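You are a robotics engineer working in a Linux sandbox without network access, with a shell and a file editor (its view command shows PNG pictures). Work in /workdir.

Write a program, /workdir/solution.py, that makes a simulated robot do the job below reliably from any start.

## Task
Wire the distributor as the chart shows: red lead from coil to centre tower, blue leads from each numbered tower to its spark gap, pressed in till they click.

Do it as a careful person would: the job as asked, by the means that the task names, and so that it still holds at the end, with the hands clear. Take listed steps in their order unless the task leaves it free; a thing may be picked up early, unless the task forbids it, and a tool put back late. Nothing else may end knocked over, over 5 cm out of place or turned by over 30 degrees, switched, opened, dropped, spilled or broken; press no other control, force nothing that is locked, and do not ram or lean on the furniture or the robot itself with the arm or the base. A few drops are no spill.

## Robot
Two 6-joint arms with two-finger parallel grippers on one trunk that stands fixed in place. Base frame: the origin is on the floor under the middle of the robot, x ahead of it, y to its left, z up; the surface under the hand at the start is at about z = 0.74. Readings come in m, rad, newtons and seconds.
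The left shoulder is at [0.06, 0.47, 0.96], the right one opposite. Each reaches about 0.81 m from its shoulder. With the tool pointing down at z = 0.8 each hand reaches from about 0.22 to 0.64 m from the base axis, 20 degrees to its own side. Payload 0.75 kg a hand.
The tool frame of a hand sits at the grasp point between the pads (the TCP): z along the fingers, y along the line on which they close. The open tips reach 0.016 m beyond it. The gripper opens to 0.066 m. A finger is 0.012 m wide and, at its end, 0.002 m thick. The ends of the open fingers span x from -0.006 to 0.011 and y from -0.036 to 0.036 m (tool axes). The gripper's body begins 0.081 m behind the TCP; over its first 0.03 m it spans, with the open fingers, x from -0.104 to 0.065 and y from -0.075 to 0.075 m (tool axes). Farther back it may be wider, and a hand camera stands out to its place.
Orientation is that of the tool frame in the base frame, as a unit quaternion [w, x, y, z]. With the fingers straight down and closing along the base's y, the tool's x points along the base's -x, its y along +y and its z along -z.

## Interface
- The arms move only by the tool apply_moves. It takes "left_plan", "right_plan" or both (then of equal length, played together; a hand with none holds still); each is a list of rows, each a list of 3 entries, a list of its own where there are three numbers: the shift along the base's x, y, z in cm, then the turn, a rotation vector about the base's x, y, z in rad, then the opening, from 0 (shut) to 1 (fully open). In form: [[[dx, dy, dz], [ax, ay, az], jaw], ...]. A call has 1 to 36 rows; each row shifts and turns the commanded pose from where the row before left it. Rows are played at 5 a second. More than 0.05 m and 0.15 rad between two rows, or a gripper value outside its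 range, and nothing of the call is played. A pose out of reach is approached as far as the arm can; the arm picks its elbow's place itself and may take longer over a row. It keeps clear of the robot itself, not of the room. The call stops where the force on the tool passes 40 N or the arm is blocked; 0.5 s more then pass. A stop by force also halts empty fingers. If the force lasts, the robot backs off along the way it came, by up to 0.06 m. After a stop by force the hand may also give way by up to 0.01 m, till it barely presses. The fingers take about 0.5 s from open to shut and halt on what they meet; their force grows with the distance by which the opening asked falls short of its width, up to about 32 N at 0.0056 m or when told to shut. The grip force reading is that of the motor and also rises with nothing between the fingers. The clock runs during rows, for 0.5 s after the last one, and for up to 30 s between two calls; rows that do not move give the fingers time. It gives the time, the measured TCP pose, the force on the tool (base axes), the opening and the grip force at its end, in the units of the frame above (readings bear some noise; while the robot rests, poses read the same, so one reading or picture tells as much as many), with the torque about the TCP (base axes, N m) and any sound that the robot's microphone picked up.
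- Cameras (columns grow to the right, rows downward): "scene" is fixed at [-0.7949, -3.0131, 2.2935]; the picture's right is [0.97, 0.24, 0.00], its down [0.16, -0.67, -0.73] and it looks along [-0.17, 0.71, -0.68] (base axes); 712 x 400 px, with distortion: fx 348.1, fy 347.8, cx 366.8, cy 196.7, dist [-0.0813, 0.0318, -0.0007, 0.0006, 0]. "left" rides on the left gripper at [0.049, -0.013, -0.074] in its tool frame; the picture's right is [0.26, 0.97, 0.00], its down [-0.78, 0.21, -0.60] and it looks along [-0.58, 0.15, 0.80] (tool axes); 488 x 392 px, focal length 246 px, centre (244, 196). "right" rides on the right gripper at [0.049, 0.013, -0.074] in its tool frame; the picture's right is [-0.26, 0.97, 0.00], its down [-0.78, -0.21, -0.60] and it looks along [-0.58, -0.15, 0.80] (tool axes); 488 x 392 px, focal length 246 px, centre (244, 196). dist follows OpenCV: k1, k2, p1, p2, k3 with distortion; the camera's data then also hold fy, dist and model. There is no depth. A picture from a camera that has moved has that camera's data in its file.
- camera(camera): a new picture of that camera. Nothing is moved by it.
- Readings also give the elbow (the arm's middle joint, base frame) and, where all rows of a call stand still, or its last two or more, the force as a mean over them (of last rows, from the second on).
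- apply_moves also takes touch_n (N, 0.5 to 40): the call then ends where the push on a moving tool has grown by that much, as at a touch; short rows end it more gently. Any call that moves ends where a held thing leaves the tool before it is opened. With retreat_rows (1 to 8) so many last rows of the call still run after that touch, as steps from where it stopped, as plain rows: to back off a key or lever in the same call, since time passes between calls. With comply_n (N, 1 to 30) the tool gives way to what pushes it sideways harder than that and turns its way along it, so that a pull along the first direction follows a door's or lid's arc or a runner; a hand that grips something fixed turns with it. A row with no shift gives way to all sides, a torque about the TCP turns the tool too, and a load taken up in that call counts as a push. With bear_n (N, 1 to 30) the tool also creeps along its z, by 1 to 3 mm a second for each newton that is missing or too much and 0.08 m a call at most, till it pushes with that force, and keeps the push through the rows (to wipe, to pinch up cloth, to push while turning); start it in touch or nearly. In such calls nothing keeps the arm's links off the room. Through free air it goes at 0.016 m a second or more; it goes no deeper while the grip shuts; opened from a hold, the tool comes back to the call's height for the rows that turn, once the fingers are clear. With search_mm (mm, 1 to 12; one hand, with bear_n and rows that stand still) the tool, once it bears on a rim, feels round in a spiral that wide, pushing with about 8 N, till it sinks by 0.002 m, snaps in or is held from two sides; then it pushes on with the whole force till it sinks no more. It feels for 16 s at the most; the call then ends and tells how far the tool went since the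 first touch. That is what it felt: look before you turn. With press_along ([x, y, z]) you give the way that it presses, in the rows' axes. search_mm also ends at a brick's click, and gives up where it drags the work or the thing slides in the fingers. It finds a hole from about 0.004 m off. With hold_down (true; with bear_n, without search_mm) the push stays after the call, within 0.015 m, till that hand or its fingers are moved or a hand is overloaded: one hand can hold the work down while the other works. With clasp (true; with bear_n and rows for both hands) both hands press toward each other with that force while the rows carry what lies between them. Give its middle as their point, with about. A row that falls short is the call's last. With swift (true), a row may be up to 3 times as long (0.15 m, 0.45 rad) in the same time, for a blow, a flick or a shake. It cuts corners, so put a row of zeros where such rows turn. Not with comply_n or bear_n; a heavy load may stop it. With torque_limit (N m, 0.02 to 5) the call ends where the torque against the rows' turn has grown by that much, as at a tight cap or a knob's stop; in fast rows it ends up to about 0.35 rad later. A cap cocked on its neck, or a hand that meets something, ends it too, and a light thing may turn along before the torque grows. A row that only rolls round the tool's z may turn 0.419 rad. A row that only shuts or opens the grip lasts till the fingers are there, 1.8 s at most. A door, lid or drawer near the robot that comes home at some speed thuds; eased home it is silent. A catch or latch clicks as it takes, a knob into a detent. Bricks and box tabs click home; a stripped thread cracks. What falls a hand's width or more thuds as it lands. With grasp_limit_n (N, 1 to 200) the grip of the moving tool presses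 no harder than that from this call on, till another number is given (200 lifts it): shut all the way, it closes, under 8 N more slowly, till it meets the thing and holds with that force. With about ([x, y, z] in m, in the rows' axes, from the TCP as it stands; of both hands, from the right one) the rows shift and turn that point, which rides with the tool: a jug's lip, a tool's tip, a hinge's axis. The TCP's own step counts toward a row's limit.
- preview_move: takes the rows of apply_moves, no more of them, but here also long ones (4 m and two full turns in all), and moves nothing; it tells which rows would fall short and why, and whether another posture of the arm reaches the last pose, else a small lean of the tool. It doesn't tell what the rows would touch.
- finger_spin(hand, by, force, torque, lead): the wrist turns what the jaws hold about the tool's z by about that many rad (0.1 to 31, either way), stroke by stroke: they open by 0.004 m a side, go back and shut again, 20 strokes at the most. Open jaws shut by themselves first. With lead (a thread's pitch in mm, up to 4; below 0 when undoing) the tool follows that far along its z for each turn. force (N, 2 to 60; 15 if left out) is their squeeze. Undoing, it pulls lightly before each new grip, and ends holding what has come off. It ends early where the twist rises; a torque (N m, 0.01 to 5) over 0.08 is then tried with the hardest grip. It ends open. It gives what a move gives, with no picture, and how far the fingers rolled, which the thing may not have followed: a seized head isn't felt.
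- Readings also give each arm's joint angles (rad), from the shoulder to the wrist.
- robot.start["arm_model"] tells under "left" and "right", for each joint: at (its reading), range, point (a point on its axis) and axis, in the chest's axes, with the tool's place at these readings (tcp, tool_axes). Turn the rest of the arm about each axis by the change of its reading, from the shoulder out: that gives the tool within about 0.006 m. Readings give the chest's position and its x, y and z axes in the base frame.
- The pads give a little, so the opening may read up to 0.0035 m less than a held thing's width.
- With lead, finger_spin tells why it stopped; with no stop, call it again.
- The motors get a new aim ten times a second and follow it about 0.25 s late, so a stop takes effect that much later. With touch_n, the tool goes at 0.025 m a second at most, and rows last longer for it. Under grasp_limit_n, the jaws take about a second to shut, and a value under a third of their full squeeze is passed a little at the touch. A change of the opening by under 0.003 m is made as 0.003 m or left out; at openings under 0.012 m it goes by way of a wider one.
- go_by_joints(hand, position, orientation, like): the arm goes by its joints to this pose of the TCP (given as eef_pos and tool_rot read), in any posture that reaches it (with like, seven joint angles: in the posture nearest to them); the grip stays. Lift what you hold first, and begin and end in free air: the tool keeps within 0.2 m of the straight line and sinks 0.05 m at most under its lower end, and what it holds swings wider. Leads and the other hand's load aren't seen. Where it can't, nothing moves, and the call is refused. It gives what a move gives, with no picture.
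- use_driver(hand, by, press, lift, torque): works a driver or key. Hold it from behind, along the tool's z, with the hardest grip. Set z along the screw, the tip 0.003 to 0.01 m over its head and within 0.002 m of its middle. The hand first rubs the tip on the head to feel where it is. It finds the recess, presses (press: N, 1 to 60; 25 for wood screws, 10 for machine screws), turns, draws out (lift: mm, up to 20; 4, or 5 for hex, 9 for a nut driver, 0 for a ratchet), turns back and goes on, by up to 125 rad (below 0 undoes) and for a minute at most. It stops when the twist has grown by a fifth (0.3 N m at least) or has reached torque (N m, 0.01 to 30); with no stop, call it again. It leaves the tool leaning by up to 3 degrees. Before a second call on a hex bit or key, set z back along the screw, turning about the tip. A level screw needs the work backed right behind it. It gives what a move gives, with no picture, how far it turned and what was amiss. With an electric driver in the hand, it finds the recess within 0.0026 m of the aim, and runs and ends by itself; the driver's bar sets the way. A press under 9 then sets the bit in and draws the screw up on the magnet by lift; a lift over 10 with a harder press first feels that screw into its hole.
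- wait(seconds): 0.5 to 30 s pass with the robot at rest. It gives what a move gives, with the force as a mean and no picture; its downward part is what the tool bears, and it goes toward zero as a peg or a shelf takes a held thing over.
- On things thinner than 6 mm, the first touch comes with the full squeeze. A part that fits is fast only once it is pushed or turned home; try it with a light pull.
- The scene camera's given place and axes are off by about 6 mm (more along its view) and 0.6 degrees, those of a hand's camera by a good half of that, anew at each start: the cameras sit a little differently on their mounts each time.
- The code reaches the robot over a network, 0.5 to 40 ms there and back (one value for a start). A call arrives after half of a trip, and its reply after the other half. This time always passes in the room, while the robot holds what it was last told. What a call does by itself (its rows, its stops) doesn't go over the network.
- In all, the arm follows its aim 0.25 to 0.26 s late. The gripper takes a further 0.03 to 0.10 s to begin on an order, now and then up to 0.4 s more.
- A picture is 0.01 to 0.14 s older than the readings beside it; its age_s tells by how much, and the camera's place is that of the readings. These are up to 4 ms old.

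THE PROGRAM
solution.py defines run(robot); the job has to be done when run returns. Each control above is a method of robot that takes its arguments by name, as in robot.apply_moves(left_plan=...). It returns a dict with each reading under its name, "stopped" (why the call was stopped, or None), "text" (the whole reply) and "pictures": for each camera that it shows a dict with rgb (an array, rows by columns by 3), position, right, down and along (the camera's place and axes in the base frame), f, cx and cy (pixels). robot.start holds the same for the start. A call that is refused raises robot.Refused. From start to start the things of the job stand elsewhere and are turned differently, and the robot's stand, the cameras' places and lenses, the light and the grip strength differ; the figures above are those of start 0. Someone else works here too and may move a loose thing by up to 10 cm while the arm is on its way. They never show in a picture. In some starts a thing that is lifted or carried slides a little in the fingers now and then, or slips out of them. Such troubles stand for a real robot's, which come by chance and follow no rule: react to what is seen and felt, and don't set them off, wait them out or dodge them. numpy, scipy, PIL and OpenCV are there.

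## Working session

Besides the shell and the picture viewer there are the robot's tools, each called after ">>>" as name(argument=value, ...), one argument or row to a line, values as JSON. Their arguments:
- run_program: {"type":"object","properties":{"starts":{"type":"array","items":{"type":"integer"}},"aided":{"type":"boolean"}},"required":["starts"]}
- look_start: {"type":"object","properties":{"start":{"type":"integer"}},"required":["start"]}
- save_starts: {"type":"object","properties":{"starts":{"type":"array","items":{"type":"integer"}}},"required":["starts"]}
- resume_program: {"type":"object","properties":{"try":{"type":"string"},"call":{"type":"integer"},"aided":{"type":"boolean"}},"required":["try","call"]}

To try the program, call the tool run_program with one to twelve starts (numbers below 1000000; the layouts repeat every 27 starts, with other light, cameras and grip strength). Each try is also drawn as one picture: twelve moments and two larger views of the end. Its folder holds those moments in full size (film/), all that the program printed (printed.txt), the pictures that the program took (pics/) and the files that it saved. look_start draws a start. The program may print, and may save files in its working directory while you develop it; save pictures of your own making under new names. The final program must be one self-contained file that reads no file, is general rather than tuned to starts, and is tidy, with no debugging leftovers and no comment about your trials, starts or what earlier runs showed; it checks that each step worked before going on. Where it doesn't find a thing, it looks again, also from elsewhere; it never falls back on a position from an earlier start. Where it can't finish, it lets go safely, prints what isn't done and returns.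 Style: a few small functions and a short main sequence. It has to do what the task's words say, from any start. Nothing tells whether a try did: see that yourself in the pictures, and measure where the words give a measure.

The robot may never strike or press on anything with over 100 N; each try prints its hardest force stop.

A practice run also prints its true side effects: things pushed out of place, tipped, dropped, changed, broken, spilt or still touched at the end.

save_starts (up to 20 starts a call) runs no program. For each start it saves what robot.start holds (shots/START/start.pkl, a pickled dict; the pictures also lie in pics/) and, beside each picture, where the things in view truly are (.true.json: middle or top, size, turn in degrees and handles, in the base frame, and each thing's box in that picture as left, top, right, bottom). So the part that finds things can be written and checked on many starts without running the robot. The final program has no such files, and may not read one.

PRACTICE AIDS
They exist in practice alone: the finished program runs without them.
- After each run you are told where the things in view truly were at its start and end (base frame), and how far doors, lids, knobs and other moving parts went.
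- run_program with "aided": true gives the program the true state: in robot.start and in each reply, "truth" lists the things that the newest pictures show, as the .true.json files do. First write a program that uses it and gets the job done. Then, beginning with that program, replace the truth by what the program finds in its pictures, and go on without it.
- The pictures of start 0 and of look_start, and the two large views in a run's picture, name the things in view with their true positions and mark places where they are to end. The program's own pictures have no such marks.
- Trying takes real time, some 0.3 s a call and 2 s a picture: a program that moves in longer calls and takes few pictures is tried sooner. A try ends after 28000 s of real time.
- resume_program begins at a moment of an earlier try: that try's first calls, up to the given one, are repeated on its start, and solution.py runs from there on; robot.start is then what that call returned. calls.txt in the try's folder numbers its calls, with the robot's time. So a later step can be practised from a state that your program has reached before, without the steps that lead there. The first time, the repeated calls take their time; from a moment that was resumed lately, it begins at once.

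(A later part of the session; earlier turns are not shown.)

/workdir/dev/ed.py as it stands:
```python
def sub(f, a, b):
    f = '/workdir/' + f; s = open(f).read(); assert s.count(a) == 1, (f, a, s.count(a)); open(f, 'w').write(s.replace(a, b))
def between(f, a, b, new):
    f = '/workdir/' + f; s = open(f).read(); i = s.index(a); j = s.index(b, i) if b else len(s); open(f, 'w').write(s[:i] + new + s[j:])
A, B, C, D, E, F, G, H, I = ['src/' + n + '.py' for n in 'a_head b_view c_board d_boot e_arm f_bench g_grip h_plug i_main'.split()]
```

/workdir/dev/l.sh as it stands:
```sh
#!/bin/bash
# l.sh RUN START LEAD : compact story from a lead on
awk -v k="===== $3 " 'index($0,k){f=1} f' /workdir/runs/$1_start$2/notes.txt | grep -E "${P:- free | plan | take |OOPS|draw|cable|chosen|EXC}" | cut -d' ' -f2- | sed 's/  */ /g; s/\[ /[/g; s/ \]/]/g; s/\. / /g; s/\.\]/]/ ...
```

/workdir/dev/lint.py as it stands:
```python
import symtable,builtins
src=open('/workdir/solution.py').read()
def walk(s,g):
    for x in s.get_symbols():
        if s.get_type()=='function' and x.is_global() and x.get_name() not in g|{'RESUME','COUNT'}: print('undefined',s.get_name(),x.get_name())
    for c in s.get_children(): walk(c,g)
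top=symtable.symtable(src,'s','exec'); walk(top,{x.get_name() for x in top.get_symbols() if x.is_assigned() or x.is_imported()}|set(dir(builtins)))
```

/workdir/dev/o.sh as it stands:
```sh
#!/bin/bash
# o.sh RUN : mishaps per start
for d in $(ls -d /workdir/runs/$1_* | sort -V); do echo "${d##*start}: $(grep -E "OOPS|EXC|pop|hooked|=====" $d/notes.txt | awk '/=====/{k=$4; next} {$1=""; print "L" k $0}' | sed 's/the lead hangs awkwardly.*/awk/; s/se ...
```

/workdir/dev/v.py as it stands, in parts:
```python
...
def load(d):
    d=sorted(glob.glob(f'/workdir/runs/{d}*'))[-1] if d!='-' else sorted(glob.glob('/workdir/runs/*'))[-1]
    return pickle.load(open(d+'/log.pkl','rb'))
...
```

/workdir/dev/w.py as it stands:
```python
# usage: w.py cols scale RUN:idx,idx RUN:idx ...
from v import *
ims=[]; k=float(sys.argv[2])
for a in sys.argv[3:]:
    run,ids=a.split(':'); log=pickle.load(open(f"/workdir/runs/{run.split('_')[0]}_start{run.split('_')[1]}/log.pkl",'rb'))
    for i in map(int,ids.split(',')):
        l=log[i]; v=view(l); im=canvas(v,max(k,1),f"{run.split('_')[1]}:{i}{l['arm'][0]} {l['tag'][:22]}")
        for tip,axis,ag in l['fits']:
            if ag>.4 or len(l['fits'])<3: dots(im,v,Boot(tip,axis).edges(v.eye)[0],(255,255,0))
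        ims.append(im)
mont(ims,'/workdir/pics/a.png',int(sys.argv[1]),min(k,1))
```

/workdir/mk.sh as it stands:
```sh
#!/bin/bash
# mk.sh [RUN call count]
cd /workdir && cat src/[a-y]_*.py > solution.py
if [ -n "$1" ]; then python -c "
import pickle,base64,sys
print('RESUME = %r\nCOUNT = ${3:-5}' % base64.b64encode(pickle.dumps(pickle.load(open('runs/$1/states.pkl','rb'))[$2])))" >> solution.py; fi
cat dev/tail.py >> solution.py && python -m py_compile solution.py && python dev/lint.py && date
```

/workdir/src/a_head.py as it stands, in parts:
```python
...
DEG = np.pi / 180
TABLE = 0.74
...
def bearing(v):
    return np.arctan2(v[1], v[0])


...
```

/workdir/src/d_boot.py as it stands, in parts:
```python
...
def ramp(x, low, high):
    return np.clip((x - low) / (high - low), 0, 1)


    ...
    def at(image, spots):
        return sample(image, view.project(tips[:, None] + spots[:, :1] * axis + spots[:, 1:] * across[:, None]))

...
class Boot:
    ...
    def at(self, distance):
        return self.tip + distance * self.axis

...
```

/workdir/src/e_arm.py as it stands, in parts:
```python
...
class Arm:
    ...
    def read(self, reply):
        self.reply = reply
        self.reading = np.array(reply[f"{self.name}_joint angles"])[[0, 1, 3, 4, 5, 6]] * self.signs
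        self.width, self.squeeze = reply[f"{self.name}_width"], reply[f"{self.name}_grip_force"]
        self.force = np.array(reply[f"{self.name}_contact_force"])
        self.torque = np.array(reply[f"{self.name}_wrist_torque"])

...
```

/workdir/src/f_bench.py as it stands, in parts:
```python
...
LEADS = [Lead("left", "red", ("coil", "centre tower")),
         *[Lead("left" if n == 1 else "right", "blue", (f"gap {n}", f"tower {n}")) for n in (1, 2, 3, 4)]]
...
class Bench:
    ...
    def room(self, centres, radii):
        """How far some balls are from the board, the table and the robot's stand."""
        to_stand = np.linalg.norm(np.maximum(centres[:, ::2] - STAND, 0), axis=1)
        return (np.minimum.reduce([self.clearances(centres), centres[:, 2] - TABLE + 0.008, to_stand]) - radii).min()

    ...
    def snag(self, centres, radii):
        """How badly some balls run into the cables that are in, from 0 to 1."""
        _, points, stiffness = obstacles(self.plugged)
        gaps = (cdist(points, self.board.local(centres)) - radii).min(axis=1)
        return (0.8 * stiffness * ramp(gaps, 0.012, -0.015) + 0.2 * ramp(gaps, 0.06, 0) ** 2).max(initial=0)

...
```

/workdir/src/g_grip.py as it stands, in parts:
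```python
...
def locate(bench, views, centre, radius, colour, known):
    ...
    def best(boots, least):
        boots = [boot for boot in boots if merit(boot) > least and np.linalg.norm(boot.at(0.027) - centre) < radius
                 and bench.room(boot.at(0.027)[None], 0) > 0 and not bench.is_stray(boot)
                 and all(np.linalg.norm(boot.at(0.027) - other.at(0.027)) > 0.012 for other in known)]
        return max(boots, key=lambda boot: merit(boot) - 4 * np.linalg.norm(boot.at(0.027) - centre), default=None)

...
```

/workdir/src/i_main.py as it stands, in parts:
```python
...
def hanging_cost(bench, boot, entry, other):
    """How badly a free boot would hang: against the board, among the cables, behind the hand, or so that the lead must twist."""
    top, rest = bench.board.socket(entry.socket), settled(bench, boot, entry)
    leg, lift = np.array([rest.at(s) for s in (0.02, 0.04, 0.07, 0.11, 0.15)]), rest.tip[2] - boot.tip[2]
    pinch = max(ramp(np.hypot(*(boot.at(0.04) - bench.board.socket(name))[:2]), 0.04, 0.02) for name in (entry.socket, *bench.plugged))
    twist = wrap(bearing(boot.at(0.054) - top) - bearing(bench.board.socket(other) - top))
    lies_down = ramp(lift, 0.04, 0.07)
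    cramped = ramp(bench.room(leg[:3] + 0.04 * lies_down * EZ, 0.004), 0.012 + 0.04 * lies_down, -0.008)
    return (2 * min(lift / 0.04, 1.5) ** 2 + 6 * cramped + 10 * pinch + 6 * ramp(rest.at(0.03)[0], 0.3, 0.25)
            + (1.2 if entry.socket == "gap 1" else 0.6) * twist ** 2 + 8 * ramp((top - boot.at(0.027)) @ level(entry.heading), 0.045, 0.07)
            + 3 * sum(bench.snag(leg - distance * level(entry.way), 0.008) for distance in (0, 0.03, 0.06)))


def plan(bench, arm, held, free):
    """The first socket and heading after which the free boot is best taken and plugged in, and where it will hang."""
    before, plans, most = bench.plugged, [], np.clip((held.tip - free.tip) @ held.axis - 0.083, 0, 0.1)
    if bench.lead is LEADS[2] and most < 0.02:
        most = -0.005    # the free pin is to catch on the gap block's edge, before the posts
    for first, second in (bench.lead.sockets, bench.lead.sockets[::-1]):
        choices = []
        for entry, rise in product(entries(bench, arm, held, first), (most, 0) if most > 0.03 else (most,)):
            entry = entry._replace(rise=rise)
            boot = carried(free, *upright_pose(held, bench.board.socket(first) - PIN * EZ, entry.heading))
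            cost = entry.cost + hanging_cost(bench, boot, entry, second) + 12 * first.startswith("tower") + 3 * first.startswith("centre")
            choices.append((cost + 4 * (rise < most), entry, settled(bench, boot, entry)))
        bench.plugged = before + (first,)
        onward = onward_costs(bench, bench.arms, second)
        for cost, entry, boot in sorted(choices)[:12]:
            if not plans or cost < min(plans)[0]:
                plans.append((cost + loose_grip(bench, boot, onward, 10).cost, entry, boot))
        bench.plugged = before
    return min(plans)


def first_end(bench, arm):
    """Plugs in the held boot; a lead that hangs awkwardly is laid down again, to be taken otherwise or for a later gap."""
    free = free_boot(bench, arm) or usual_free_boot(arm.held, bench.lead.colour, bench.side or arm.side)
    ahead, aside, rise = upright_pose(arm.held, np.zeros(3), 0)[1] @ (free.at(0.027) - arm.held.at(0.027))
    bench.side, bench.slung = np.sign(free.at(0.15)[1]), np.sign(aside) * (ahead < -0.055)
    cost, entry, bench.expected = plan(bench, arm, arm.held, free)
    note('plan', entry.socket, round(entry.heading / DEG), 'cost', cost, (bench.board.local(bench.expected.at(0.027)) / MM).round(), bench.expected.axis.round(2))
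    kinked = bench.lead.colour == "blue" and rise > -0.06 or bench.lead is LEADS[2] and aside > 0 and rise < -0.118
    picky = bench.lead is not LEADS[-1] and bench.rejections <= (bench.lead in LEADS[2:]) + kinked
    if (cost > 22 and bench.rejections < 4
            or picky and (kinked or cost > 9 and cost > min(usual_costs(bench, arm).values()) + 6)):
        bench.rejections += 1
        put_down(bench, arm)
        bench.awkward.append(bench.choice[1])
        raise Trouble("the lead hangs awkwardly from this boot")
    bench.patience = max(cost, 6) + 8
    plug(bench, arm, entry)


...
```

```bash
cd /workdir; dev/l.sh 061 66 4; ./mk.sh; grep -E " p(9[0-9]|100) " runs/059_start171/notes.txt | cut -d' ' -f2- | sed 's/  */ /g; s/\[ /[/g; s/\b0\.\([0-9]\)/.\1/g' | cut -c1-120 | head -20; N=12 dev/l.sh 059 119 2;  N=10 dev/l.sh 059 67 2
```

```text
p2 ch [.218 -.339 .746] 38;p3 !! boot is not where it was expected fetch/pick_up/refind;p6 ch [.217 -.338 .747] 38;p7 !! boot is not where it was expected fetch/pick_up/refind;p10 ch [.222 -.408 .747] 38;p11 cable 5.40;p14 ch [.217 -.379 .748] 38;p21 free [-19 -65 -140] [-.08 .15 .99];p21 plan gap 4 101 $7.59 [4 -138 44] [-.13 -.11 .99];p43 take r [23 -164 29] [-.04 .23 .97] $2.30 h 94 -.23 30 28;
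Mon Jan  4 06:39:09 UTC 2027
p90 watch .68 81 .00
p92 one [-.7 -.8 13.5] [-1.2 .7] 140
p92 off [-3.3 .1 13.4] [1.6 -.7] 30 .41
p94 one [-2.2 -.3 13.8] [1.5 -.8] 144
p94 off [-3.6 .2 14.2] [4. -1.6] 30 .41
p96 one [-2.8 -0. 14.9] [.2 -.2] 145
p96 off [-3.7 .3 15. ] [2.4 -1. ] 27 .41
p98 one [-1.8 .4 14.8] [.1 -.5] 142
p98 off [-11. 3.6 16.7] [20.7 -7.7] 26 .59
p100 one [-11.7 .5 19.1] [.7 -5.2] 148
p100 off [-14.3 1.2 19.8] [4.2 -6.2] 18 .42
p94 ch [.317 -.143 .747] 30;p100 free [20 -11 -21] [.05 .25 .97];p100 plan gap 2 101 $26.67 [-56 -4 79] [-.25 -0 .97];p100 !! awk;p103 ch [.377 -.363 .747] 38;p109 free [-9 -69 -87] [-.07 -.26 .96];p109 plan gap 2 81 $21.11 [1 -54 41] [.25 -.06 .97];p109 !! awk;p112 ch [.273 -.263 .747] 38;p118 free [-9 61 -91] [-.08 .22 .97];p118 plan gap 2 51 $23.05 [-117 7 29] [-.23 .08 .97];p118 !! awk;
p90 ch [.273 -.174 .747] 22;p96 free [-16 -70 -100] [-.05 -.21 .98];p96 plan gap 2 80 $20.66 [-4 -90 41] [.23 .11 .97];p96 !! awk;p99 ch [.296 -.416 .746] 38;p105 free [-7 57 -78] [.01 .22 .98];p105 plan gap 2 35 $28.90 [-109 13 50] [-.08 .21 .97];p105 !! awk;p108 ch [.21 -.273 .743] 38;p114 free [-28 -57 -112] [.02 -.14 .99];
```

```bash
cd /workdir/dev; python - <<'EOF'
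from ed import *
sub(I, """    if bench.lead is LEADS[2] and most < 0.02:
        most = -0.005    # the free pin is to catch on the gap block's edge, before the posts
""", "")
sub(I, """    bench.patience = max(cost, 6) + 8
""", """    if entry.socket == "gap 2" and entry.rise < 0.02:
        entry = entry._replace(rise=-0.005)    # the free pin is to catch on the gap block's edge, before the posts
    bench.patience = max(cost, 6) + 8
""")
EOF
cd ..; python dev/stat3.py 2 | grep "^59"; python - <<'EOF'
import glob,re,pickle,numpy as np
num=lambda s:[float(x) for x in re.findall(r'-?\d+\.?\d*',s)]
for d in sorted(glob.glob('runs/0[45]*_start*')):
    if int(d[5:8]) not in (45,46,50,51,58,59): continue
    N=open(d+'/notes.txt').read().split('\n'); L=None
    for k,l in enumerate(N):
        if ' entry ' in l: en=l.split('entry')[1].split('cost')[0]; n=0
        if ' watch ' in l: wh=l.split()[-2]
        if '  one ' in l and '  off ' in N[k+1]:
            a=num(l.split('one')[1]); b=num(N[k+1].split('off')[1]); n+=1
            if np.hypot(a[3]-b[3],a[4]-b[4])>8:
                L=L or pickle.load(open(d+'/log.pkl','rb')); e=L[int(l.split()[1][1:])-1]; tip,ax,_=e['fits'][0]; m=tip+.027*ax
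                t=min([t for t in e['truth'] if t['name']=='lead boot'],key=lambda t:np.linalg.norm(t['centre']-m))
                print(d[6:].replace('_start',':'),en,'w',wh,'n',n,'one',round(np.hypot(a[3],a[4])),'two',round(np.hypot(b[3],b[4])),b[-1],'true',t['tilt'])
EOF
```

```text
59:67 -28,-57,-112 h45 a-71 $15 > -95,-109,67 l $4 h14 
59:171 3,-62,-78 h46 a-41 $10 > -102,-164,58 l $4 h38 
59:119 17,-61,-83 h36 a-38 $13 > -97,-82,66 l $3 h-4 
59:68 21,-73,-137 h39 a-34 $11 > -84,-136,74 l $4 h10 
59:109 -42,56,-142 h21 a147 $16 > -136,11,27 l $4 h37 XXXXX
59:66 22,65,-89 h81 a152 $8 > -129,-13,29 l $5 h-43 
59:89 21,60,-88 h90 a160 $8 > -128,-24,29 l $4 h48 
59:58 -8,68,-84 h66 a162 $8 > -123,1,28 l $7 h-37 XD
59:59 23,64,-91 h100 a170 $9 > -126,-40,27 l $5 h-49 
59:57 -10,68,-91 h86 a184 $19 > -126,-22,26 l $18 h-67 X
45:11  tower 2  w 51 n 1 one 1 two 13 0.44 true 27
45:11  tower 2  w 51 n 2 one 13 two 23 0.67 true 27
45:12  tower 4  w -7 n 8 one 1 two 11 0.41 true 2
45:12  tower 4  w -7 n 9 one 11 two 3 0.46 true 2
46:33  tower 2  w 20 n 5 one 0 two 8 0.5 true 8
46:38  tower 2  w 51 n 1 one 0 two 16 0.38 true 28
46:38  tower 2  w 51 n 2 one 17 two 26 0.63 true 28
51:55  coil  w 33 n 9 one 0 two 9 0.75 true 8
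58:62  tower 2  w -14 n 7 one 1 two 10 0.49 true 1
58:62  tower 2  w -14 n 8 one 2 two 7 0.56 true 8
58:82  coil  w 32 n 9 one 1 two 10 0.78 true 10
59:109  coil  w 33 n 5 one 2 two 8 0.6 true 1
59:171  tower 1  w 81 n 4 one 1 two 22 0.59 true 24
59:59  coil  w 38 n 5 one 0 two 9 0.64 true 7
59:59  gap 3  w -38 n 6 one 2 two 10 0.44 true 1
59:66  tower 2  w 27 n 2 one 2 two 7 0.49 true 3
59:66  tower 2  w 27 n 3 one 0 two 11 0.54 true 9
```

```bash
cd /workdir/dev; python - <<'EOF'
from ed import *
sub(G, "and bench.room(boot.at(0.027)[None], 0) > 0 and not", "and bench.room(boot.at(0.027)[None], 0) > 0 and boot.tip[2] > TABLE - 0.012 and not")
EOF
cd ..; ./mk.sh; rm -rf src_old15; cp -r src src_old15
```

```text
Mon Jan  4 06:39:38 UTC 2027
```

>>> run_program(
  starts=[136,69,70,72,74,75,77,79,80,83],
  aided=true,
)

```text
start 136: the program ran to its end; ended at 1379 s after 848 calls; force stops 1, the hardest at 40 N; side effects: none; picture: runs/062_start136/film.png
truly, at the start (base frame, m): red ignition lead middle [0.476, 0.228, 0.744]; lead boot middle [0.377, 0.269, 0.748], turned -101.0 degrees; lead boot middle [0.369, 0.226, 0.748], turned -101.0 degrees; blue ignition lead middle [0.357, 0.259, 0.75]; lead boot middle [0.247, 0.222, 0.748], turned -76.0 degrees; lead boot middle [0.258, 0.179, 0.748], turned -75.0 degrees; blue ignition lead middle [0.356, -0.158, 0.778]; lead boot middle [0.263, -0.213, 0.749], turned -55.0 degrees; lead boot middle [0.285, -0.25, 0.75], turned -59.0 degrees; blue ignition lead middle [0.461, -0.28, 0.744]; lead boot middle [0.343, -0.319, 0.748], turned -61.0 degrees; lead boot middle [0.364, -0.358, 0.748], turned -61.0 degrees; blue ignition lead middle [0.506, -0.437, 0.744]; lead boot middle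 [0.382, -0.422, 0.748], turned -87.0 degrees; lead boot middle [0.385, -0.466, 0.748], turned -87.0 degrees
truly, at the end (base frame, m): red ignition lead middle [0.489, 0.052, 1.002]; lead boot middle [0.481, 0.105, 0.898], turned -148.0 degrees; lead boot middle [0.48, 0.001, 0.902], turned -149.0 degrees; blue ignition lead middle [0.43, -0.004, 0.973]; lead boot middle [0.503, 0.024, 0.895], turned -123.0 degrees; lead boot middle [0.368, 0.014, 0.831], turned -124.0 degrees; blue ignition lead middle [0.375, -0.069, 0.942]; lead boot middle [0.368, -0.144, 0.831], turned -142.0 degrees; lead boot middle [0.456, -0.024, 0.895], turned -155.0 degrees; blue ignition lead middle [0.398, -0.032, 0.966]; lead boot middle [0.368, -0.038, 0.831], turned -67.0 degrees; lead boot middle [0.456, 0.024, 0.896], turned -130.0 degrees; blue ignition lead middle [0.415, -0.054, 0.975]; lead boot middle [0.368, -0.091, 0.831], turned -5.0 degrees; lead boot middle [0.504, -0.024, 0.895], turned 1.0 degrees
All five leads are in.

start 69: the program ran to its end; ended at 1230 s after 787 calls; force stops 1, the hardest at 40 N; side effects: none; picture: runs/062_start69/film.png
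truly, at the start (base frame, m): red ignition lead middle [0.374, 0.221, 0.758]; lead boot middle [0.282, 0.273, 0.748], turned -109.0 degrees; lead boot middle [0.268, 0.231, 0.748], turned -109.0 degrees; blue ignition lead middle [0.43, 0.429, 0.744]; lead boot middle [0.31, 0.461, 0.748], turned -95.0 degrees; lead boot middle [0.306, 0.417, 0.748], turned -95.0 degrees; blue ignition lead middle [0.423, -0.125, 0.744]; lead boot middle [0.297, -0.141, 0.748], turned -59.0 degrees; lead boot middle [0.319, -0.178, 0.748], turned -59.0 degrees; blue ignition lead middle [0.523, -0.215, 0.744]; lead boot middle [0.399, -0.206, 0.748], turned -84.0 degrees; lead boot middle [0.404, -0.25, 0.748], turned -84.0 degrees; blue ignition lead middle [0.375, -0.34, 0.744]; lead boot middle [0.273, -0.27, 0.748], turned -115.0 degrees; lead boot middle [0.254, -0.31, 0.748], turned -115.0 degrees; wiring chart middle [0.689, 0.138, 0.873], turned -89.0 degrees
truly, at the end (base frame, m): red ignition lead middle [0.474, 0.154, 1.002]; lead boot middle [0.48, 0.204, 0.898], turned -105.0 degrees; lead boot middle [0.48, 0.1, 0.901], turned -122.0 degrees; blue ignition lead middle [0.42, 0.097, 0.972]; lead boot middle [0.503, 0.124, 0.895], turned -121.0 degrees; lead boot middle [0.368, 0.115, 0.832], turned -152.0 degrees; blue ignition lead middle [0.398, 0.067, 0.961]; lead boot middle [0.368, 0.063, 0.831], turned -63.0 degrees; lead boot middle [0.456, 0.124, 0.895], turned 176.0 degrees; blue ignition lead middle [0.396, 0.007, 0.976]; lead boot middle [0.368, -0.044, 0.831], turned 9.0 degrees; lead boot middle [0.456, 0.076, 0.895], turned 10.0 degrees; blue ignition lead middle [0.417, 0.041, 0.976]; lead boot middle [0.368, 0.009, 0.831], turned -10.0 degrees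; lead boot middle [0.504, 0.076, 0.895], turned -10.0 degrees
All five leads are in.

start 70: the program ran to its end; ended at 1553 s after 876 calls; force stops 0; side effects: none; picture: runs/062_start70/film.png
truly, at the start (base frame, m): red ignition lead middle [0.344, 0.338, 0.744]; lead boot middle [0.237, 0.338, 0.748], turned -78.0 degrees; lead boot middle [0.246, 0.295, 0.748], turned -79.0 degrees; blue ignition lead middle [0.491, 0.499, 0.744]; lead boot middle [0.37, 0.472, 0.748], turned -67.0 degrees; lead boot middle [0.387, 0.431, 0.748], turned -67.0 degrees; blue ignition lead middle [0.39, -0.096, 0.748]; lead boot middle [0.275, -0.061, 0.748], turned -61.0 degrees; lead boot middle [0.3, -0.109, 0.749], turned -55.0 degrees; blue ignition lead middle [0.483, -0.261, 0.744]; lead boot middle [0.364, -0.226, 0.748], turned -96.0 degrees; lead boot middle [0.359, -0.27, 0.748], turned -96.0 degrees; blue ignition lead middle [0.454, -0.376, 0.744]; lead boot middle [0.332, -0.354, 0.748], turned -90.0 degrees; lead boot middle [0.332, -0.398, 0.748], turned -90.0 degrees; wiring chart middle [0.701, 0.06, 0.873], turned -109.0 degrees
truly, at the end (base frame, m): red ignition lead middle [0.486, 0.15, 1.002]; lead boot middle [0.48, 0.205, 0.898], turned -140.0 degrees; lead boot middle [0.48, 0.1, 0.901], turned -139.0 degrees; blue ignition lead middle [0.421, 0.084, 0.967]; lead boot middle [0.504, 0.124, 0.895], turned -92.0 degrees; lead boot middle [0.368, 0.115, 0.831], turned -125.0 degrees; blue ignition lead middle [0.46, 0.049, 0.912]; lead boot middle [0.368, 0.009, 0.831], turned -47.0 degrees; lead boot middle [0.504, 0.076, 0.895], turned -41.0 degrees; blue ignition lead middle [0.395, 0.003, 0.977]; lead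 boot middle [0.368, -0.044, 0.831], turned 20.0 degrees; lead boot middle [0.455, 0.075, 0.897], turned 0.0 degrees; blue ignition lead middle [0.403, 0.063, 0.963]; lead boot middle [0.368, 0.062, 0.831], turned -50.0 degrees; lead boot middle [0.455, 0.124, 0.895], turned -100.0 degrees
All five leads are in.

start 72: the program ran to its end; ended at 1269 s after 788 calls; force stops 0; side effects: none; picture: runs/062_start72/film.png
truly, at the start (base frame, m): red ignition lead middle [0.328, 0.169, 0.744]; lead boot middle [0.222, 0.186, 0.748], turned -87.0 degrees; lead boot middle [0.224, 0.142, 0.748], turned -87.0 degrees; blue ignition lead middle [0.334, 0.27, 0.744]; lead boot middle [0.21, 0.268, 0.748], turned -100.0 degrees; blue ignition lead middle [0.318, -0.183, 0.785]; lead boot middle [0.249, -0.264, 0.749], turned -62.0 degrees; blue ignition lead middle [0.333, -0.38, 0.744]; lead boot middle [0.217, -0.335, 0.748], turned -101.0 degrees; lead boot middle [0.208, -0.378, 0.748], turned -101.0 degrees; blue ignition lead middle [0.38, -0.553, 0.744]; lead boot middle [0.261, -0.521, 0.748], turned -95.0 degrees; lead boot middle [0.257, -0.565, 0.748], turned -95.0 degrees; wiring chart middle [0.647, -0.023, 0.873], turned -71.0 degrees
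truly, at the end (base frame, m): red ignition lead middle [0.437, 0.002, 1.003]; lead boot middle [0.43, 0.054, 0.898], turned -120.0 degrees; lead boot middle [0.43, -0.05, 0.901], turned -78.0 degrees; blue ignition lead middle [0.377, -0.061, 0.971]; lead boot middle [0.453, -0.026, 0.895], turned -96.0 degrees; lead boot middle [0.318, -0.035, 0.831], turned -135.0 degrees; blue ignition lead middle [0.345, -0.169, 0.963]; lead boot middle [0.318, -0.193, 0.831], turned -21.0 degrees; lead boot middle [0.406, -0.074, 0.895], turned -35.0 degrees; blue ignition lead middle [0.349, -0.083, 0.965]; lead boot middle [0.318, -0.088, 0.831], turned -49.0 degrees; lead boot middle [0.405, -0.026, 0.895], turned -66.0 degrees; blue ignition lead middle [0.365, -0.106, 0.976]; lead boot middle [0.318, -0.141, 0.831], turned 0.0 degrees; lead boot middle [0.454, -0.074, 0.895], turned 21.0 degrees
All five leads are in.

start 74: the program ran to its end; ended at 1194 s after 771 calls; force stops 0; side effects: none; picture: runs/062_start74/film.png
truly, at the start (base frame, m): red ignition lead middle [0.324, 0.197, 0.744]; lead boot middle [0.246, 0.182, 0.748], turned -101.0 degrees; lead boot middle [0.238, 0.139, 0.748], turned -100.0 degrees; blue ignition lead middle [0.511, 0.381, 0.744]; lead boot middle [0.391, 0.413, 0.748], turned -95.0 degrees; lead boot middle [0.388, 0.369, 0.748], turned -95.0 degrees; blue ignition lead middle [0.374, -0.162, 0.744]; lead boot middle [0.248, -0.169, 0.748], turned -63.0 degrees; lead boot middle [0.268, -0.208, 0.748], turned -62.0 degrees; blue ignition lead middle [0.455, -0.29, 0.744]; lead boot middle [0.331, -0.283, 0.748], turned -83.0 degrees; lead boot middle [0.336, -0.326, 0.748], turned -83.0 degrees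; blue ignition lead middle [0.419, -0.379, 0.744]; lead boot middle [0.302, -0.42, 0.748], turned -60.0 degrees; lead boot middle [0.323, -0.458, 0.748], turned -60.0 degrees
truly, at the end (base frame, m): red ignition lead middle [0.506, 0.092, 0.987]; lead boot middle [0.48, 0.05, 0.901], turned -85.0 degrees; lead boot middle [0.48, 0.155, 0.898], turned -176.0 degrees; blue ignition lead middle [0.428, 0.042, 0.971]; lead boot middle [0.503, 0.074, 0.895], turned -78.0 degrees; lead boot middle [0.368, 0.065, 0.831], turned -126.0 degrees; blue ignition lead middle [0.404, 0.011, 0.967]; lead boot middle [0.368, 0.012, 0.831], turned -55.0 degrees; lead boot middle [0.456, 0.074, 0.895], turned -105.0 degrees; blue ignition lead middle [0.418, -0.008, 0.976]; lead boot middle [0.368, -0.041, 0.831], turned -10.0 degrees; lead boot middle [0.504, 0.026, 0.895], turned -4.0 degrees; blue ignition lead middle [0.395, -0.043, 0.976]; lead boot middle [0.368, -0.094, 0.831], turned 15.0 degrees; lead boot middle [0.456, 0.026, 0.895], turned 16.0 degrees
All five leads are in.

start 75: the program ran to its end; ended at 1111 s after 718 calls; force stops 0; side effects: none; picture: runs/062_start75/film.png
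truly, at the start (base frame, m): red ignition lead middle [0.393, 0.203, 0.744]; lead boot middle [0.289, 0.177, 0.748], turned -64.0 degrees; lead boot middle [0.308, 0.137, 0.748], turned -64.0 degrees; blue ignition lead middle [0.532, 0.288, 0.744]; lead boot middle [0.423, 0.348, 0.748], turned -109.0 degrees; lead boot middle [0.409, 0.306, 0.748], turned -109.0 degrees; blue ignition lead middle [0.551, -0.362, 0.744]; lead boot middle [0.446, -0.297, 0.748], turned -111.0 degrees; lead boot middle [0.43, -0.338, 0.748], turned -111.0 degrees; blue ignition lead middle [0.434, -0.357, 0.746]; lead boot middle [0.324, -0.307, 0.748], turned -108.0 degrees; lead boot middle [0.31, -0.349, 0.749], turned -108.0 degrees; blue ignition lead middle [0.544, -0.54, 0.744]; lead boot middle [0.422, -0.518, 0.748], turned -90.0 degrees; lead boot middle [0.422, -0.562, 0.748], turned -90.0 degrees; wiring chart middle [0.725, -0.114, 0.873], turned -98.0 degrees
truly, at the end (base frame, m): red ignition lead middle [0.532, 0.0, 1.002]; lead boot middle [0.53, 0.054, 0.898], turned -150.0 degrees; lead boot middle [0.53, -0.05, 0.901], turned -161.0 degrees; blue ignition lead middle [0.467, -0.039, 0.975]; lead boot middle [0.554, -0.026, 0.895], turned -97.0 degrees; lead boot middle [0.418, -0.035, 0.831], turned -125.0 degrees; blue ignition lead middle [0.468, -0.107, 0.976]; lead boot middle [0.418, -0.141, 0.831], turned -20.0 degrees; lead boot middle [0.554, -0.074, 0.895], turned -18.0 degrees; blue ignition lead middle [0.448, -0.072, 0.97]; lead boot middle [0.506, -0.026, 0.895], turned -13.0 degrees; lead boot middle [0.418, -0.088, 0.831], turned -16.0 degrees; blue ignition lead middle [0.445, -0.141, 0.976]; lead boot middle [0.418, -0.194, 0.831],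 turned 4.0 degrees; lead boot middle [0.506, -0.074, 0.895], turned 7.0 degrees
All five leads are in.

start 77: the program ran to its end; ended at 1308 s after 835 calls; force stops 0; side effects: none; picture: runs/062_start77/film.png
truly, at the start (base frame, m): red ignition lead middle [0.37, 0.109, 0.755]; lead boot middle [0.289, 0.167, 0.748], turned -121.0 degrees; lead boot middle [0.265, 0.127, 0.748], turned -123.0 degrees; blue ignition lead middle [0.355, 0.268, 0.744]; lead boot middle [0.262, 0.35, 0.748], turned -121.0 degrees; lead boot middle [0.239, 0.312, 0.748], turned -121.0 degrees; blue ignition lead middle [0.359, -0.274, 0.744]; lead boot middle [0.263, -0.197, 0.748], turned -118.0 degrees; blue ignition lead middle [0.376, -0.412, 0.75]; lead boot middle [0.274, -0.346, 0.749], turned 50.0 degrees; lead boot middle [0.265, -0.37, 0.75], turned 78.0 degrees; blue ignition lead middle [0.438, -0.432, 0.748]; lead boot middle [0.326, -0.485, 0.749], turned -59.0 degrees; lead boot middle [0.344, -0.51, 0.749], turned -59.0 degrees; wiring chart middle [0.703, -0.076, 0.873], turned -93.0 degrees
truly, at the end (base frame, m): red ignition lead middle [0.489, 0.038, 0.985]; lead boot middle [0.481, 0.0, 0.901], turned -80.0 degrees; lead boot middle [0.48, 0.104, 0.898], turned -163.0 degrees; blue ignition lead middle [0.421, 0.014, 0.973]; lead boot middle [0.504, 0.025, 0.895], turned -125.0 degrees; lead boot middle [0.368, 0.015, 0.831], turned -116.0 degrees; blue ignition lead middle [0.386, -0.017, 0.967]; lead boot middle [0.368, -0.038, 0.832], turned -61.0 degrees; lead boot middle [0.455, 0.024, 0.895], turned -110.0 degrees; blue ignition lead middle [0.41, -0.046, 0.958]; lead boot middle [0.368, -0.091, 0.831],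 turned 157.0 degrees; lead boot middle [0.504, -0.024, 0.895], turned 163.0 degrees; blue ignition lead middle [0.401, -0.102, 0.976]; lead boot middle [0.368, -0.144, 0.831], turned 25.0 degrees; lead boot middle [0.456, -0.025, 0.895], turned 17.0 degrees
All five leads are in.

start 79: the program ran to its end; ended at 1669 s after 1221 calls; force stops 5, the hardest at 51 N; side effects: wj lead a is still touched; wj lead is still touched; picture: runs/062_start79/film.png
truly, at the start (base frame, m): red ignition lead middle [0.346, 0.121, 0.745]; lead boot middle [0.274, 0.093, 0.748], turned -115.0 degrees; lead boot middle [0.33, 0.025, 0.748], turned -87.0 degrees; blue ignition lead middle [0.506, 0.344, 0.744]; lead boot middle [0.383, 0.326, 0.748], turned -71.0 degrees; lead boot middle [0.397, 0.284, 0.748], turned -71.0 degrees; blue ignition lead middle [0.451, -0.244, 0.747]; lead boot middle [0.335, -0.216, 0.748], turned -68.0 degrees; lead boot middle [0.355, -0.254, 0.749], turned -65.0 degrees; blue ignition lead middle [0.458, -0.385, 0.744]; lead boot middle [0.34, -0.346, 0.748], turned -98.0 degrees; lead boot middle [0.334, -0.39, 0.748], turned -98.0 degrees; blue ignition lead middle [0.475, -0.536, 0.744]; lead boot middle [0.369, -0.471, 0.748], turned -111.0 degrees; lead boot middle [0.353, -0.512, 0.748], turned -111.0 degrees
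truly, at the end (base frame, m): red ignition lead middle [0.543, -0.015, 0.917]; lead boot middle [0.531, -0.05, 0.901], turned -128.0 degrees; lead boot middle [0.531, 0.054, 0.898], turned 0.0 degrees; blue ignition lead middle [0.465, -0.046, 0.98]; lead boot middle [0.554, -0.026, 0.91], turned -130.0 degrees; lead boot middle [0.418, -0.035, 0.831], turned -121.0 degrees; blue ignition lead middle [0.458, -0.385, 0.744]; blue ignition lead middle [0.475, -0.536, 0.744]; wiring chart middle [0.73, -0.094, 0.873], turned -102.0 degrees
RuntimeError('budget')

start 80: the program ran to its end; ended at 1247 s after 760 calls; force stops 0; side effects: none; picture: runs/062_start80/film.png
truly, at the start (base frame, m): red ignition lead middle [0.376, 0.346, 0.744]; lead boot middle [0.269, 0.337, 0.748], turned -73.0 degrees; lead boot middle [0.281, 0.295, 0.748], turned -73.0 degrees; blue ignition lead middle [0.349, 0.431, 0.744]; lead boot middle [0.232, 0.471, 0.748], turned -99.0 degrees; lead boot middle [0.225, 0.428, 0.748], turned -99.0 degrees; blue ignition lead middle [0.322, -0.125, 0.744]; lead boot middle [0.198, -0.131, 0.748], turned -78.0 degrees; lead boot middle [0.208, -0.174, 0.748], turned -77.0 degrees; blue ignition lead middle [0.38, -0.311, 0.746]; lead boot middle [0.285, -0.232, 0.748], turned -119.0 degrees; lead boot middle [0.264, -0.268, 0.748], turned -121.0 degrees; blue ignition lead middle [0.415, -0.365, 0.746]; lead boot middle [0.295, -0.335, 0.749], turned -95.0 degrees; lead boot middle [0.292, -0.371, 0.748], turned -97.0 degrees
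truly, at the end (base frame, m): red ignition lead middle [0.434, 0.151, 1.002]; lead boot middle [0.43, 0.205, 0.898], turned -145.0 degrees; lead boot middle [0.43, 0.1, 0.901], turned -146.0 degrees; blue ignition lead middle [0.359, 0.092, 0.965]; lead boot middle [0.454, 0.124, 0.895], turned -94.0 degrees; lead boot middle [0.318, 0.115, 0.831], turned -130.0 degrees; blue ignition lead middle [0.346, 0.005, 0.976]; lead boot middle [0.318, -0.044, 0.831], turned 4.0 degrees; lead boot middle [0.406, 0.076, 0.895], turned 17.0 degrees; blue ignition lead middle [0.368, 0.06, 0.96]; lead boot middle [0.318, 0.062, 0.831], turned -41.0 degrees; lead boot middle [0.406, 0.125, 0.895], turned -109.0 degrees; blue ignition lead middle [0.366, 0.042, 0.976]; lead boot middle [0.318, 0.009, 0.831], turned -5.0 degrees; lead boot middle [0.454, 0.076, 0.895], turned 2.0 degrees
All five leads are in.

start 83: the program ran to its end; ended at 1294 s after 798 calls; force stops 0; side effects: none; picture: runs/062_start83/film.png
truly, at the start (base frame, m): red ignition lead middle [0.464, 0.357, 0.744]; lead boot middle [0.357, 0.362, 0.748], turned -80.0 degrees; lead boot middle [0.365, 0.318, 0.748], turned -80.0 degrees; blue ignition lead middle [0.341, 0.532, 0.744]; lead boot middle [0.225, 0.487, 0.748], turned -58.0 degrees; lead boot middle [0.248, 0.449, 0.748], turned -58.0 degrees; blue ignition lead middle [0.437, -0.144, 0.746]; lead boot middle [0.311, -0.147, 0.748], turned -77.0 degrees; lead boot middle [0.331, -0.213, 0.755], turned -67.0 degrees; blue ignition lead middle [0.319, -0.19, 0.744]; lead boot middle [0.199, -0.167, 0.748], turned -89.0 degrees; lead boot middle [0.196, -0.212, 0.748], turned -91.0 degrees; blue ignition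 lead middle [0.444, -0.36, 0.744]; lead boot middle [0.32, -0.372, 0.748], turned -74.0 degrees; lead boot middle [0.332, -0.414, 0.748], turned -74.0 degrees; wiring chart middle [0.629, -0.031, 0.873], turned -92.0 degrees
truly, at the end (base frame, m): red ignition lead middle [0.433, 0.151, 1.002]; lead boot middle [0.43, 0.204, 0.898], turned -140.0 degrees; lead boot middle [0.43, 0.1, 0.901], turned -141.0 degrees; blue ignition lead middle [0.357, 0.095, 0.965]; lead boot middle [0.453, 0.124, 0.895], turned -87.0 degrees; lead boot middle [0.318, 0.115, 0.831], turned -126.0 degrees; blue ignition lead middle [0.367, 0.045, 0.974]; lead boot middle [0.318, 0.009, 0.831], turned -43.0 degrees; lead boot middle [0.454, 0.076, 0.895], turned -39.0 degrees; blue ignition lead middle [0.341, 0.005, 0.962]; lead boot middle [0.318, -0.044, 0.831], turned -157.0 degrees; lead boot middle [0.406, 0.075, 0.895], turned -166.0 degrees; blue ignition lead middle [0.367, 0.06, 0.961]; lead boot middle [0.318, 0.062, 0.831], turned -44.0 degrees; lead boot middle [0.405, 0.124, 0.895], turned -107.0 degrees
All five leads are in.
```

```bash
cd /workdir; W=64 dev/o.sh 062 | cut -c1-700; N=24 P=" free | plan | take |OOPS|chosen|entry|hooked" dev/l.sh 062 79 0; python dev/stat3.py 2 | grep "^62"
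```

```text
69: L2 p123 left arm stop 2nd/plug/bring/travel;L2 p124 hk;
70: L3 p164 awk;L3 p174 awk;
72: 
74: 
75: 
77: L0 p19 awk;L3 p194 something is in the right hand's way 2nd/take_loose/go;
79: L1 p88 something is in the left hand's way 2nd/plug/bring/go;L1 p215 boot did not snap into the tower 1 2nd/plug/push_home;L1 p332 pin did not find the tower 1 2nd/plug/push_home/enter;L1 p367 boot in the fingers can't be made out 2nd/plug/push_home;L1 p418 boot did not snap into the tower 1 2nd/plug/push_home;L1 p424 something is in the left hand's way resume/take_loose/go;L1 p480 EXC RuntimeError('budget') (wire 2nd plug push_home ente;
80: 
83: L3 p152 awk;
136: L1 p113 hk;L2 p123 awk;L4 p232 left arm stop 1st/plug/dismiss_watcher/travel;L4 p239 right arm can't reach [ 0.33 -0.15 0.81] 2nd/take_loose/;
p11 chosen red [.324 .023 .746] 22;p18 free [-9 60 -130] [-.06 -.5 .87];p18 plan coil 9 $7.34 [29 175 28] [.02 -.5 .87];p19 entry coil $.00 h 9 w 9;p40 take l [41 173 41] [-0 -.48 .88] $1.58 h -9 -.08 30 28;p45 entry centre tower $.28 h -16 w -16;p61 ch [.394 .28 .747] 38;p67 free [22 57 -81] [.03 .22 .97];p67 plan gap 1 -31 $7.35 [-16 66 43] [.14 .18 .97];p68 entry gap 1 $.00 h -31 w -31;p83 take l [-57 92 38] [.05 .23 .97] $5.11 h -13 -.00 30 28;p88 entry tower 1 $3.44 h -31 w -31;p88 !! something is in the left hand's way 2nd/plug/bring/go;p91 take l [-49 87 40] [.19 .16 .97] $7.96 h -25 -.11 30 28;p96 entry tower 1 $5.95 h -31 w -31;p215 !! boot did not snap into the tower 1 2nd/plug/push_home;p222 take l [-47 75 38] [.25 .27 .93] $11.79 h -76 .21 38 28;p227 entry tower 1 $10.89 h -31 w -31;p332 !! pin did not find the tower 1 2nd/plug/push_home/enter;p338 take l [-40 71 39] [.23 .26 .94] $14.01 h -77 .21 38 28;p343 entry tower 1 $14.38 h -31 w -31;p367 !! boot in the fingers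 can't be made out 2nd/plug/push_home/pin_offset/measure_held;p374 take l [-43 78 39] [.26 .29 .92] $12.05 h -59 .12 38 28;p379 entry tower 1 $17.27 h -31 w -31;
62:69 -13,-86,-140 h36 a-62 $12 > -50,-97,77 l $15 h34 X
62:136 5,-57,-79 h25 a-59 $11 > -108,-89,53 l $10 h-5 
62:70 -11,-74,-93 h40 a-58 $12 > -95,-82,65 l $3 h-3 
62:83 -12,-68,-86 h45 a-55 $12 > -95,-88,67 l $3 h11 
62:77 10,-65,-86 h30 a-51 $13 > -110,-94,50 l $13 h-11 
62:72 -1,-65,-83 h40 a-50 $15 > -94,-90,66 l $6 h-24 
62:74 8,-73,-127 h36 a-47 $12 > -96,-123,67 l $4 h1 
62:80 2,-64,-81 h48 a-40 $12 > -94,-99,66 l $4 h11 
62:75 -8,68,-108 h75 a171 $12 > -128,-22,25 l $5 h-79 
```

```bash
cd /workdir/dev; python w.py 4 0.8 062_79:18,39,40,45,82,88,89,110; python stat3.py 0 | awk '{split($2,a,","); if (a[3]<-70 || $0 ~ /[XD]/ || substr($3,2)+0>-45) print}'
```

```text
62:69 -20,-37,-38 h-14 a-132 $2 > 18,91,120 l $0 h22 
46:45 -2,-45,-29 h-29 a-121 $0 > 32,75,123 l $4 h-43 
62:72 -1,-43,-33 h-30 a-121 $1 > 37,74,124 l $9 h-43 
58:117 2,70,-78 h-100 a-11 $2 > 120,100,86 l $1 h-79 
46:36 1,70,-76 h-100 a-10 $2 > 123,94,74 l $4 h-73 
59:171 2,73,-78 h-99 a-10 $2 > 121,105,81 l $1 h-79 
45:9 0,71,-76 h-100 a-10 $2 > 121,101,83 l $1 h-73 
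58:144 0,71,-78 h-100 a-10 $2 > 120,103,88 l $1 h-73 
50:63 -2,72,-79 h-95 a-3 $2 > 122,107,83 l $1 h-73 
51:90 -1,73,-83 h-90 a0 $3 > 122,114,87 l $1 h-67 
45:20 4,71,-87 h-84 a2 $3 > 117,123,68 l $1 h-79 
62:74 2,68,-89 h-84 a4 $3 > 118,122,72 l $2 h-79 
46:52 0,57,-122 h-85 a5 $5 > 103,124,40 l $2 h-103 
58:61 2,54,-118 h-80 a7 $6 > 103,127,38 l $3 h-89 
51:47 3,70,-89 h-79 a8 $3 > 117,129,68 l $1 h-73 
45:7 1,53,-118 h-79 a9 $7 > 103,128,38 l $2 h-95 
50:34 0,57,-121 h-79 a11 $5 > 103,128,38 l $2 h-100 
34:2 -6,42,-32 h-10 a88 $3 > 55,50,149 l $1 h-55 
62:79 -9,60,-130 h9 a107 $7 > 41,173,41 l $1 h-9 
34:0 -17,34,5 h0 a116 $3 > 32,45,169 l $2 h-19 
34:15 -41,46,-48 h11 a142 $3 > 25,156,121 l $0 h-7 
```

View /workdir/pics/a.png

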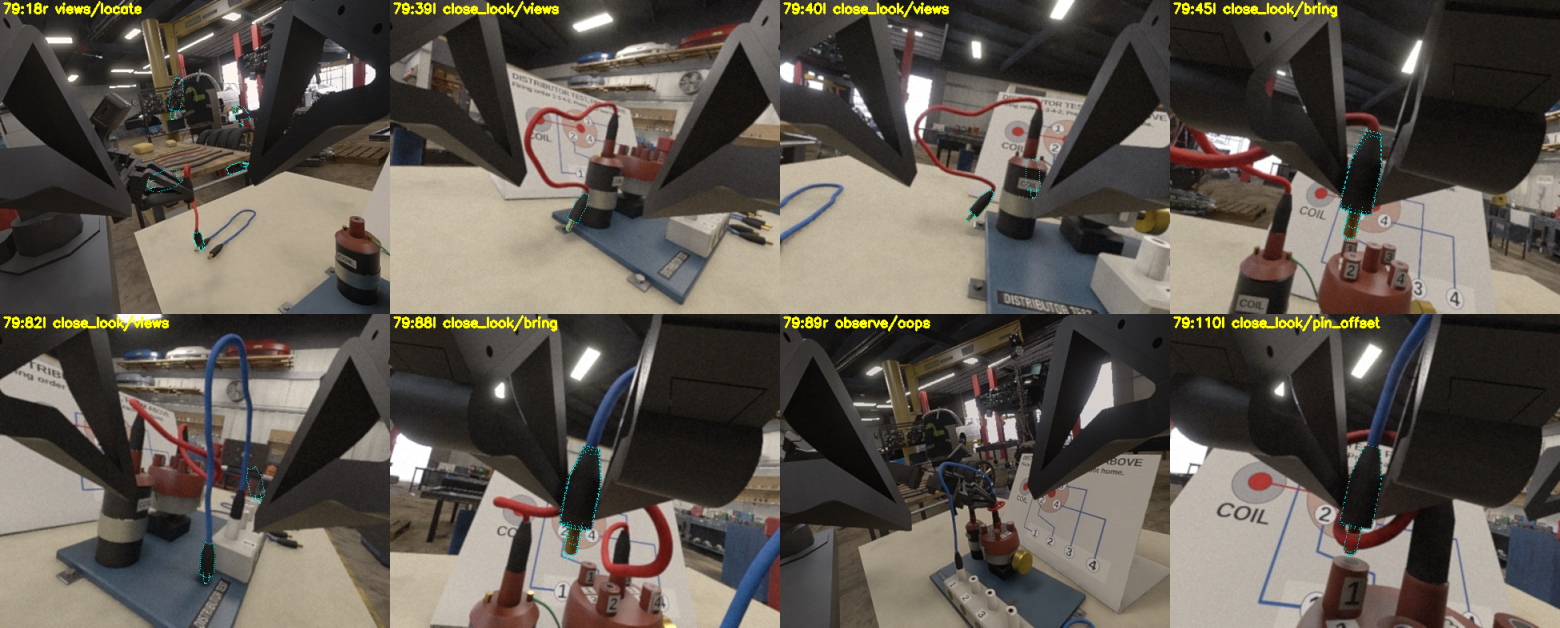

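```bash
cd /workdir/dev; python - <<'EOF'
from ed import *
sub(I, """        entry = entry._replace(rise=-0.005)    # the free pin is to catch on the gap block's edge, before the posts
""", """        entry = entry._replace(rise=-0.005 * ramp(entry.heading, 28 * DEG, 40 * DEG))
""")
sub(I, """entry.rise < 0.02:
""", """entry.rise < 0.02:    # the free pin is to catch on the gap block's edge, before the posts
""")
sub(I, """    lies_down = ramp(lift, 0.04, 0.07)
""", """    lies_down = ramp(lift, 0.04, 0.07)
    flops = (boot.colour == "red" and top[2] - boot.tip[2] > 0.08) * ramp(abs(bearing(boot.at(0.027) - top)), 30 * DEG, 60 * DEG)
""")
sub(I, "            + 3 * sum(bench.snag(leg", "            + 10 * flops + 3 * sum(bench.snag(leg")
sub(I, '''behind the hand, or so that the lead must twist."""''', '''behind the hand, so that the lead must twist,
    or so that a kinked red lead would flop over the towers."""''')
EOF
cd ..; s(){ echo "== $1"; grep -B$3 -A1 -m1 " p$2 OOPS" runs/062_start$1/notes.txt | cut -d' ' -f2- | sed 's/  */ /g; s/\[ /[/g; s/\b0\.\([0-9]\)/.\1/g' | cut -c1-170; }; s 136 232 4;  awk '/===== 4/{f=1} f' runs/062_start136/notes.txt | grep -E "watch|plan|take|free|filled" | cut -c1-120; s 69 123 6; cd dev; python w.py 4 0.8 062_136:231,232,233 062_69:124
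```

```text
== 136
p232 one [-.4 -.1 -14.2] [.4 .1] 92
p232 off [-.5 -0. -14.2] [.3 .1] 53 .72
p232 way 12 -5.67
p232 !! False (stopped in row 7 (left hand): the force on the tool passed its limit at 40 N ; the commanded pose is now the measured one)
p232 OOPS the left arm did not get through its move (stopped in row 7 first_end/plug/dismiss_watcher/travel/follow/command
p232 at [-71. -131. 104.] [.751 -.123 -.648] [1.2 .5 2. -1.2 .9 2.2] [-.7 -.3 -.4] [.02 .07 .09]
c690 p220 free [-29.   7. -43.] [ 0.22 -0.32  0.92]
c690 p220 plan gap 4 -10 cost 14.97 [ -91. -120.   77.] [ 0.17 -0.35  0.92]
c700 p222 watch 1.50 -116 0.00
c727 p232 OOPS the left arm did not get through its move (stopped in row 7  first_end/plug/dismiss_watcher/travel/follow
c750 p236 take r [-110. -137.   60.] [-0.14  0.07  0.99] cost 2.56 h 83 -0.06 38 28 ((-20.00 4.00 101.00) (-32.00 25.00 
c756 p239 OOPS the right arm can't reach [ 0.33 -0.15  0.81] second_end/take_loose/go
c776 p242 take r [-110. -136.   63.] [-0.22 -0.    0.98] cost 2.06 h 102 -0.04 38 28 ((-21.00 3.00 101.00) (-33.00 27.00
c795 p248 watch 0.62 -8 0.00
== 69
p120 refound [-51. -97. 77.] [.26 .27 .93] .77 [-1. 1. -2.]
p121 refound [-51. -97. 77.] [.27 .28 .92] .79 [-0. 1. -1.]
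p122 refound [-51. -97. 77.] [.27 .28 .92] .79 [-1. 1. -2.]
p123 held [-1.5 -.3 10.4] [-.873 -.019 -.488] 15.30
p123 way 12 -34.45
p123 !! False (stopped in row 12 (left hand): the force on the tool passed its limit at 40 N ; the commanded pose is now the measured one)
p123 OOPS the left arm did not get through its move (stopped in row 12 second_end/plug/bring/travel/follow/command
p123 at [-56. -88. 100.] [.418 -.049 -.907] [-1.1 .7 1.3 .4 .9 -1.6] [-2.2 4.2 .9] [-.06 .03 -.02]
```

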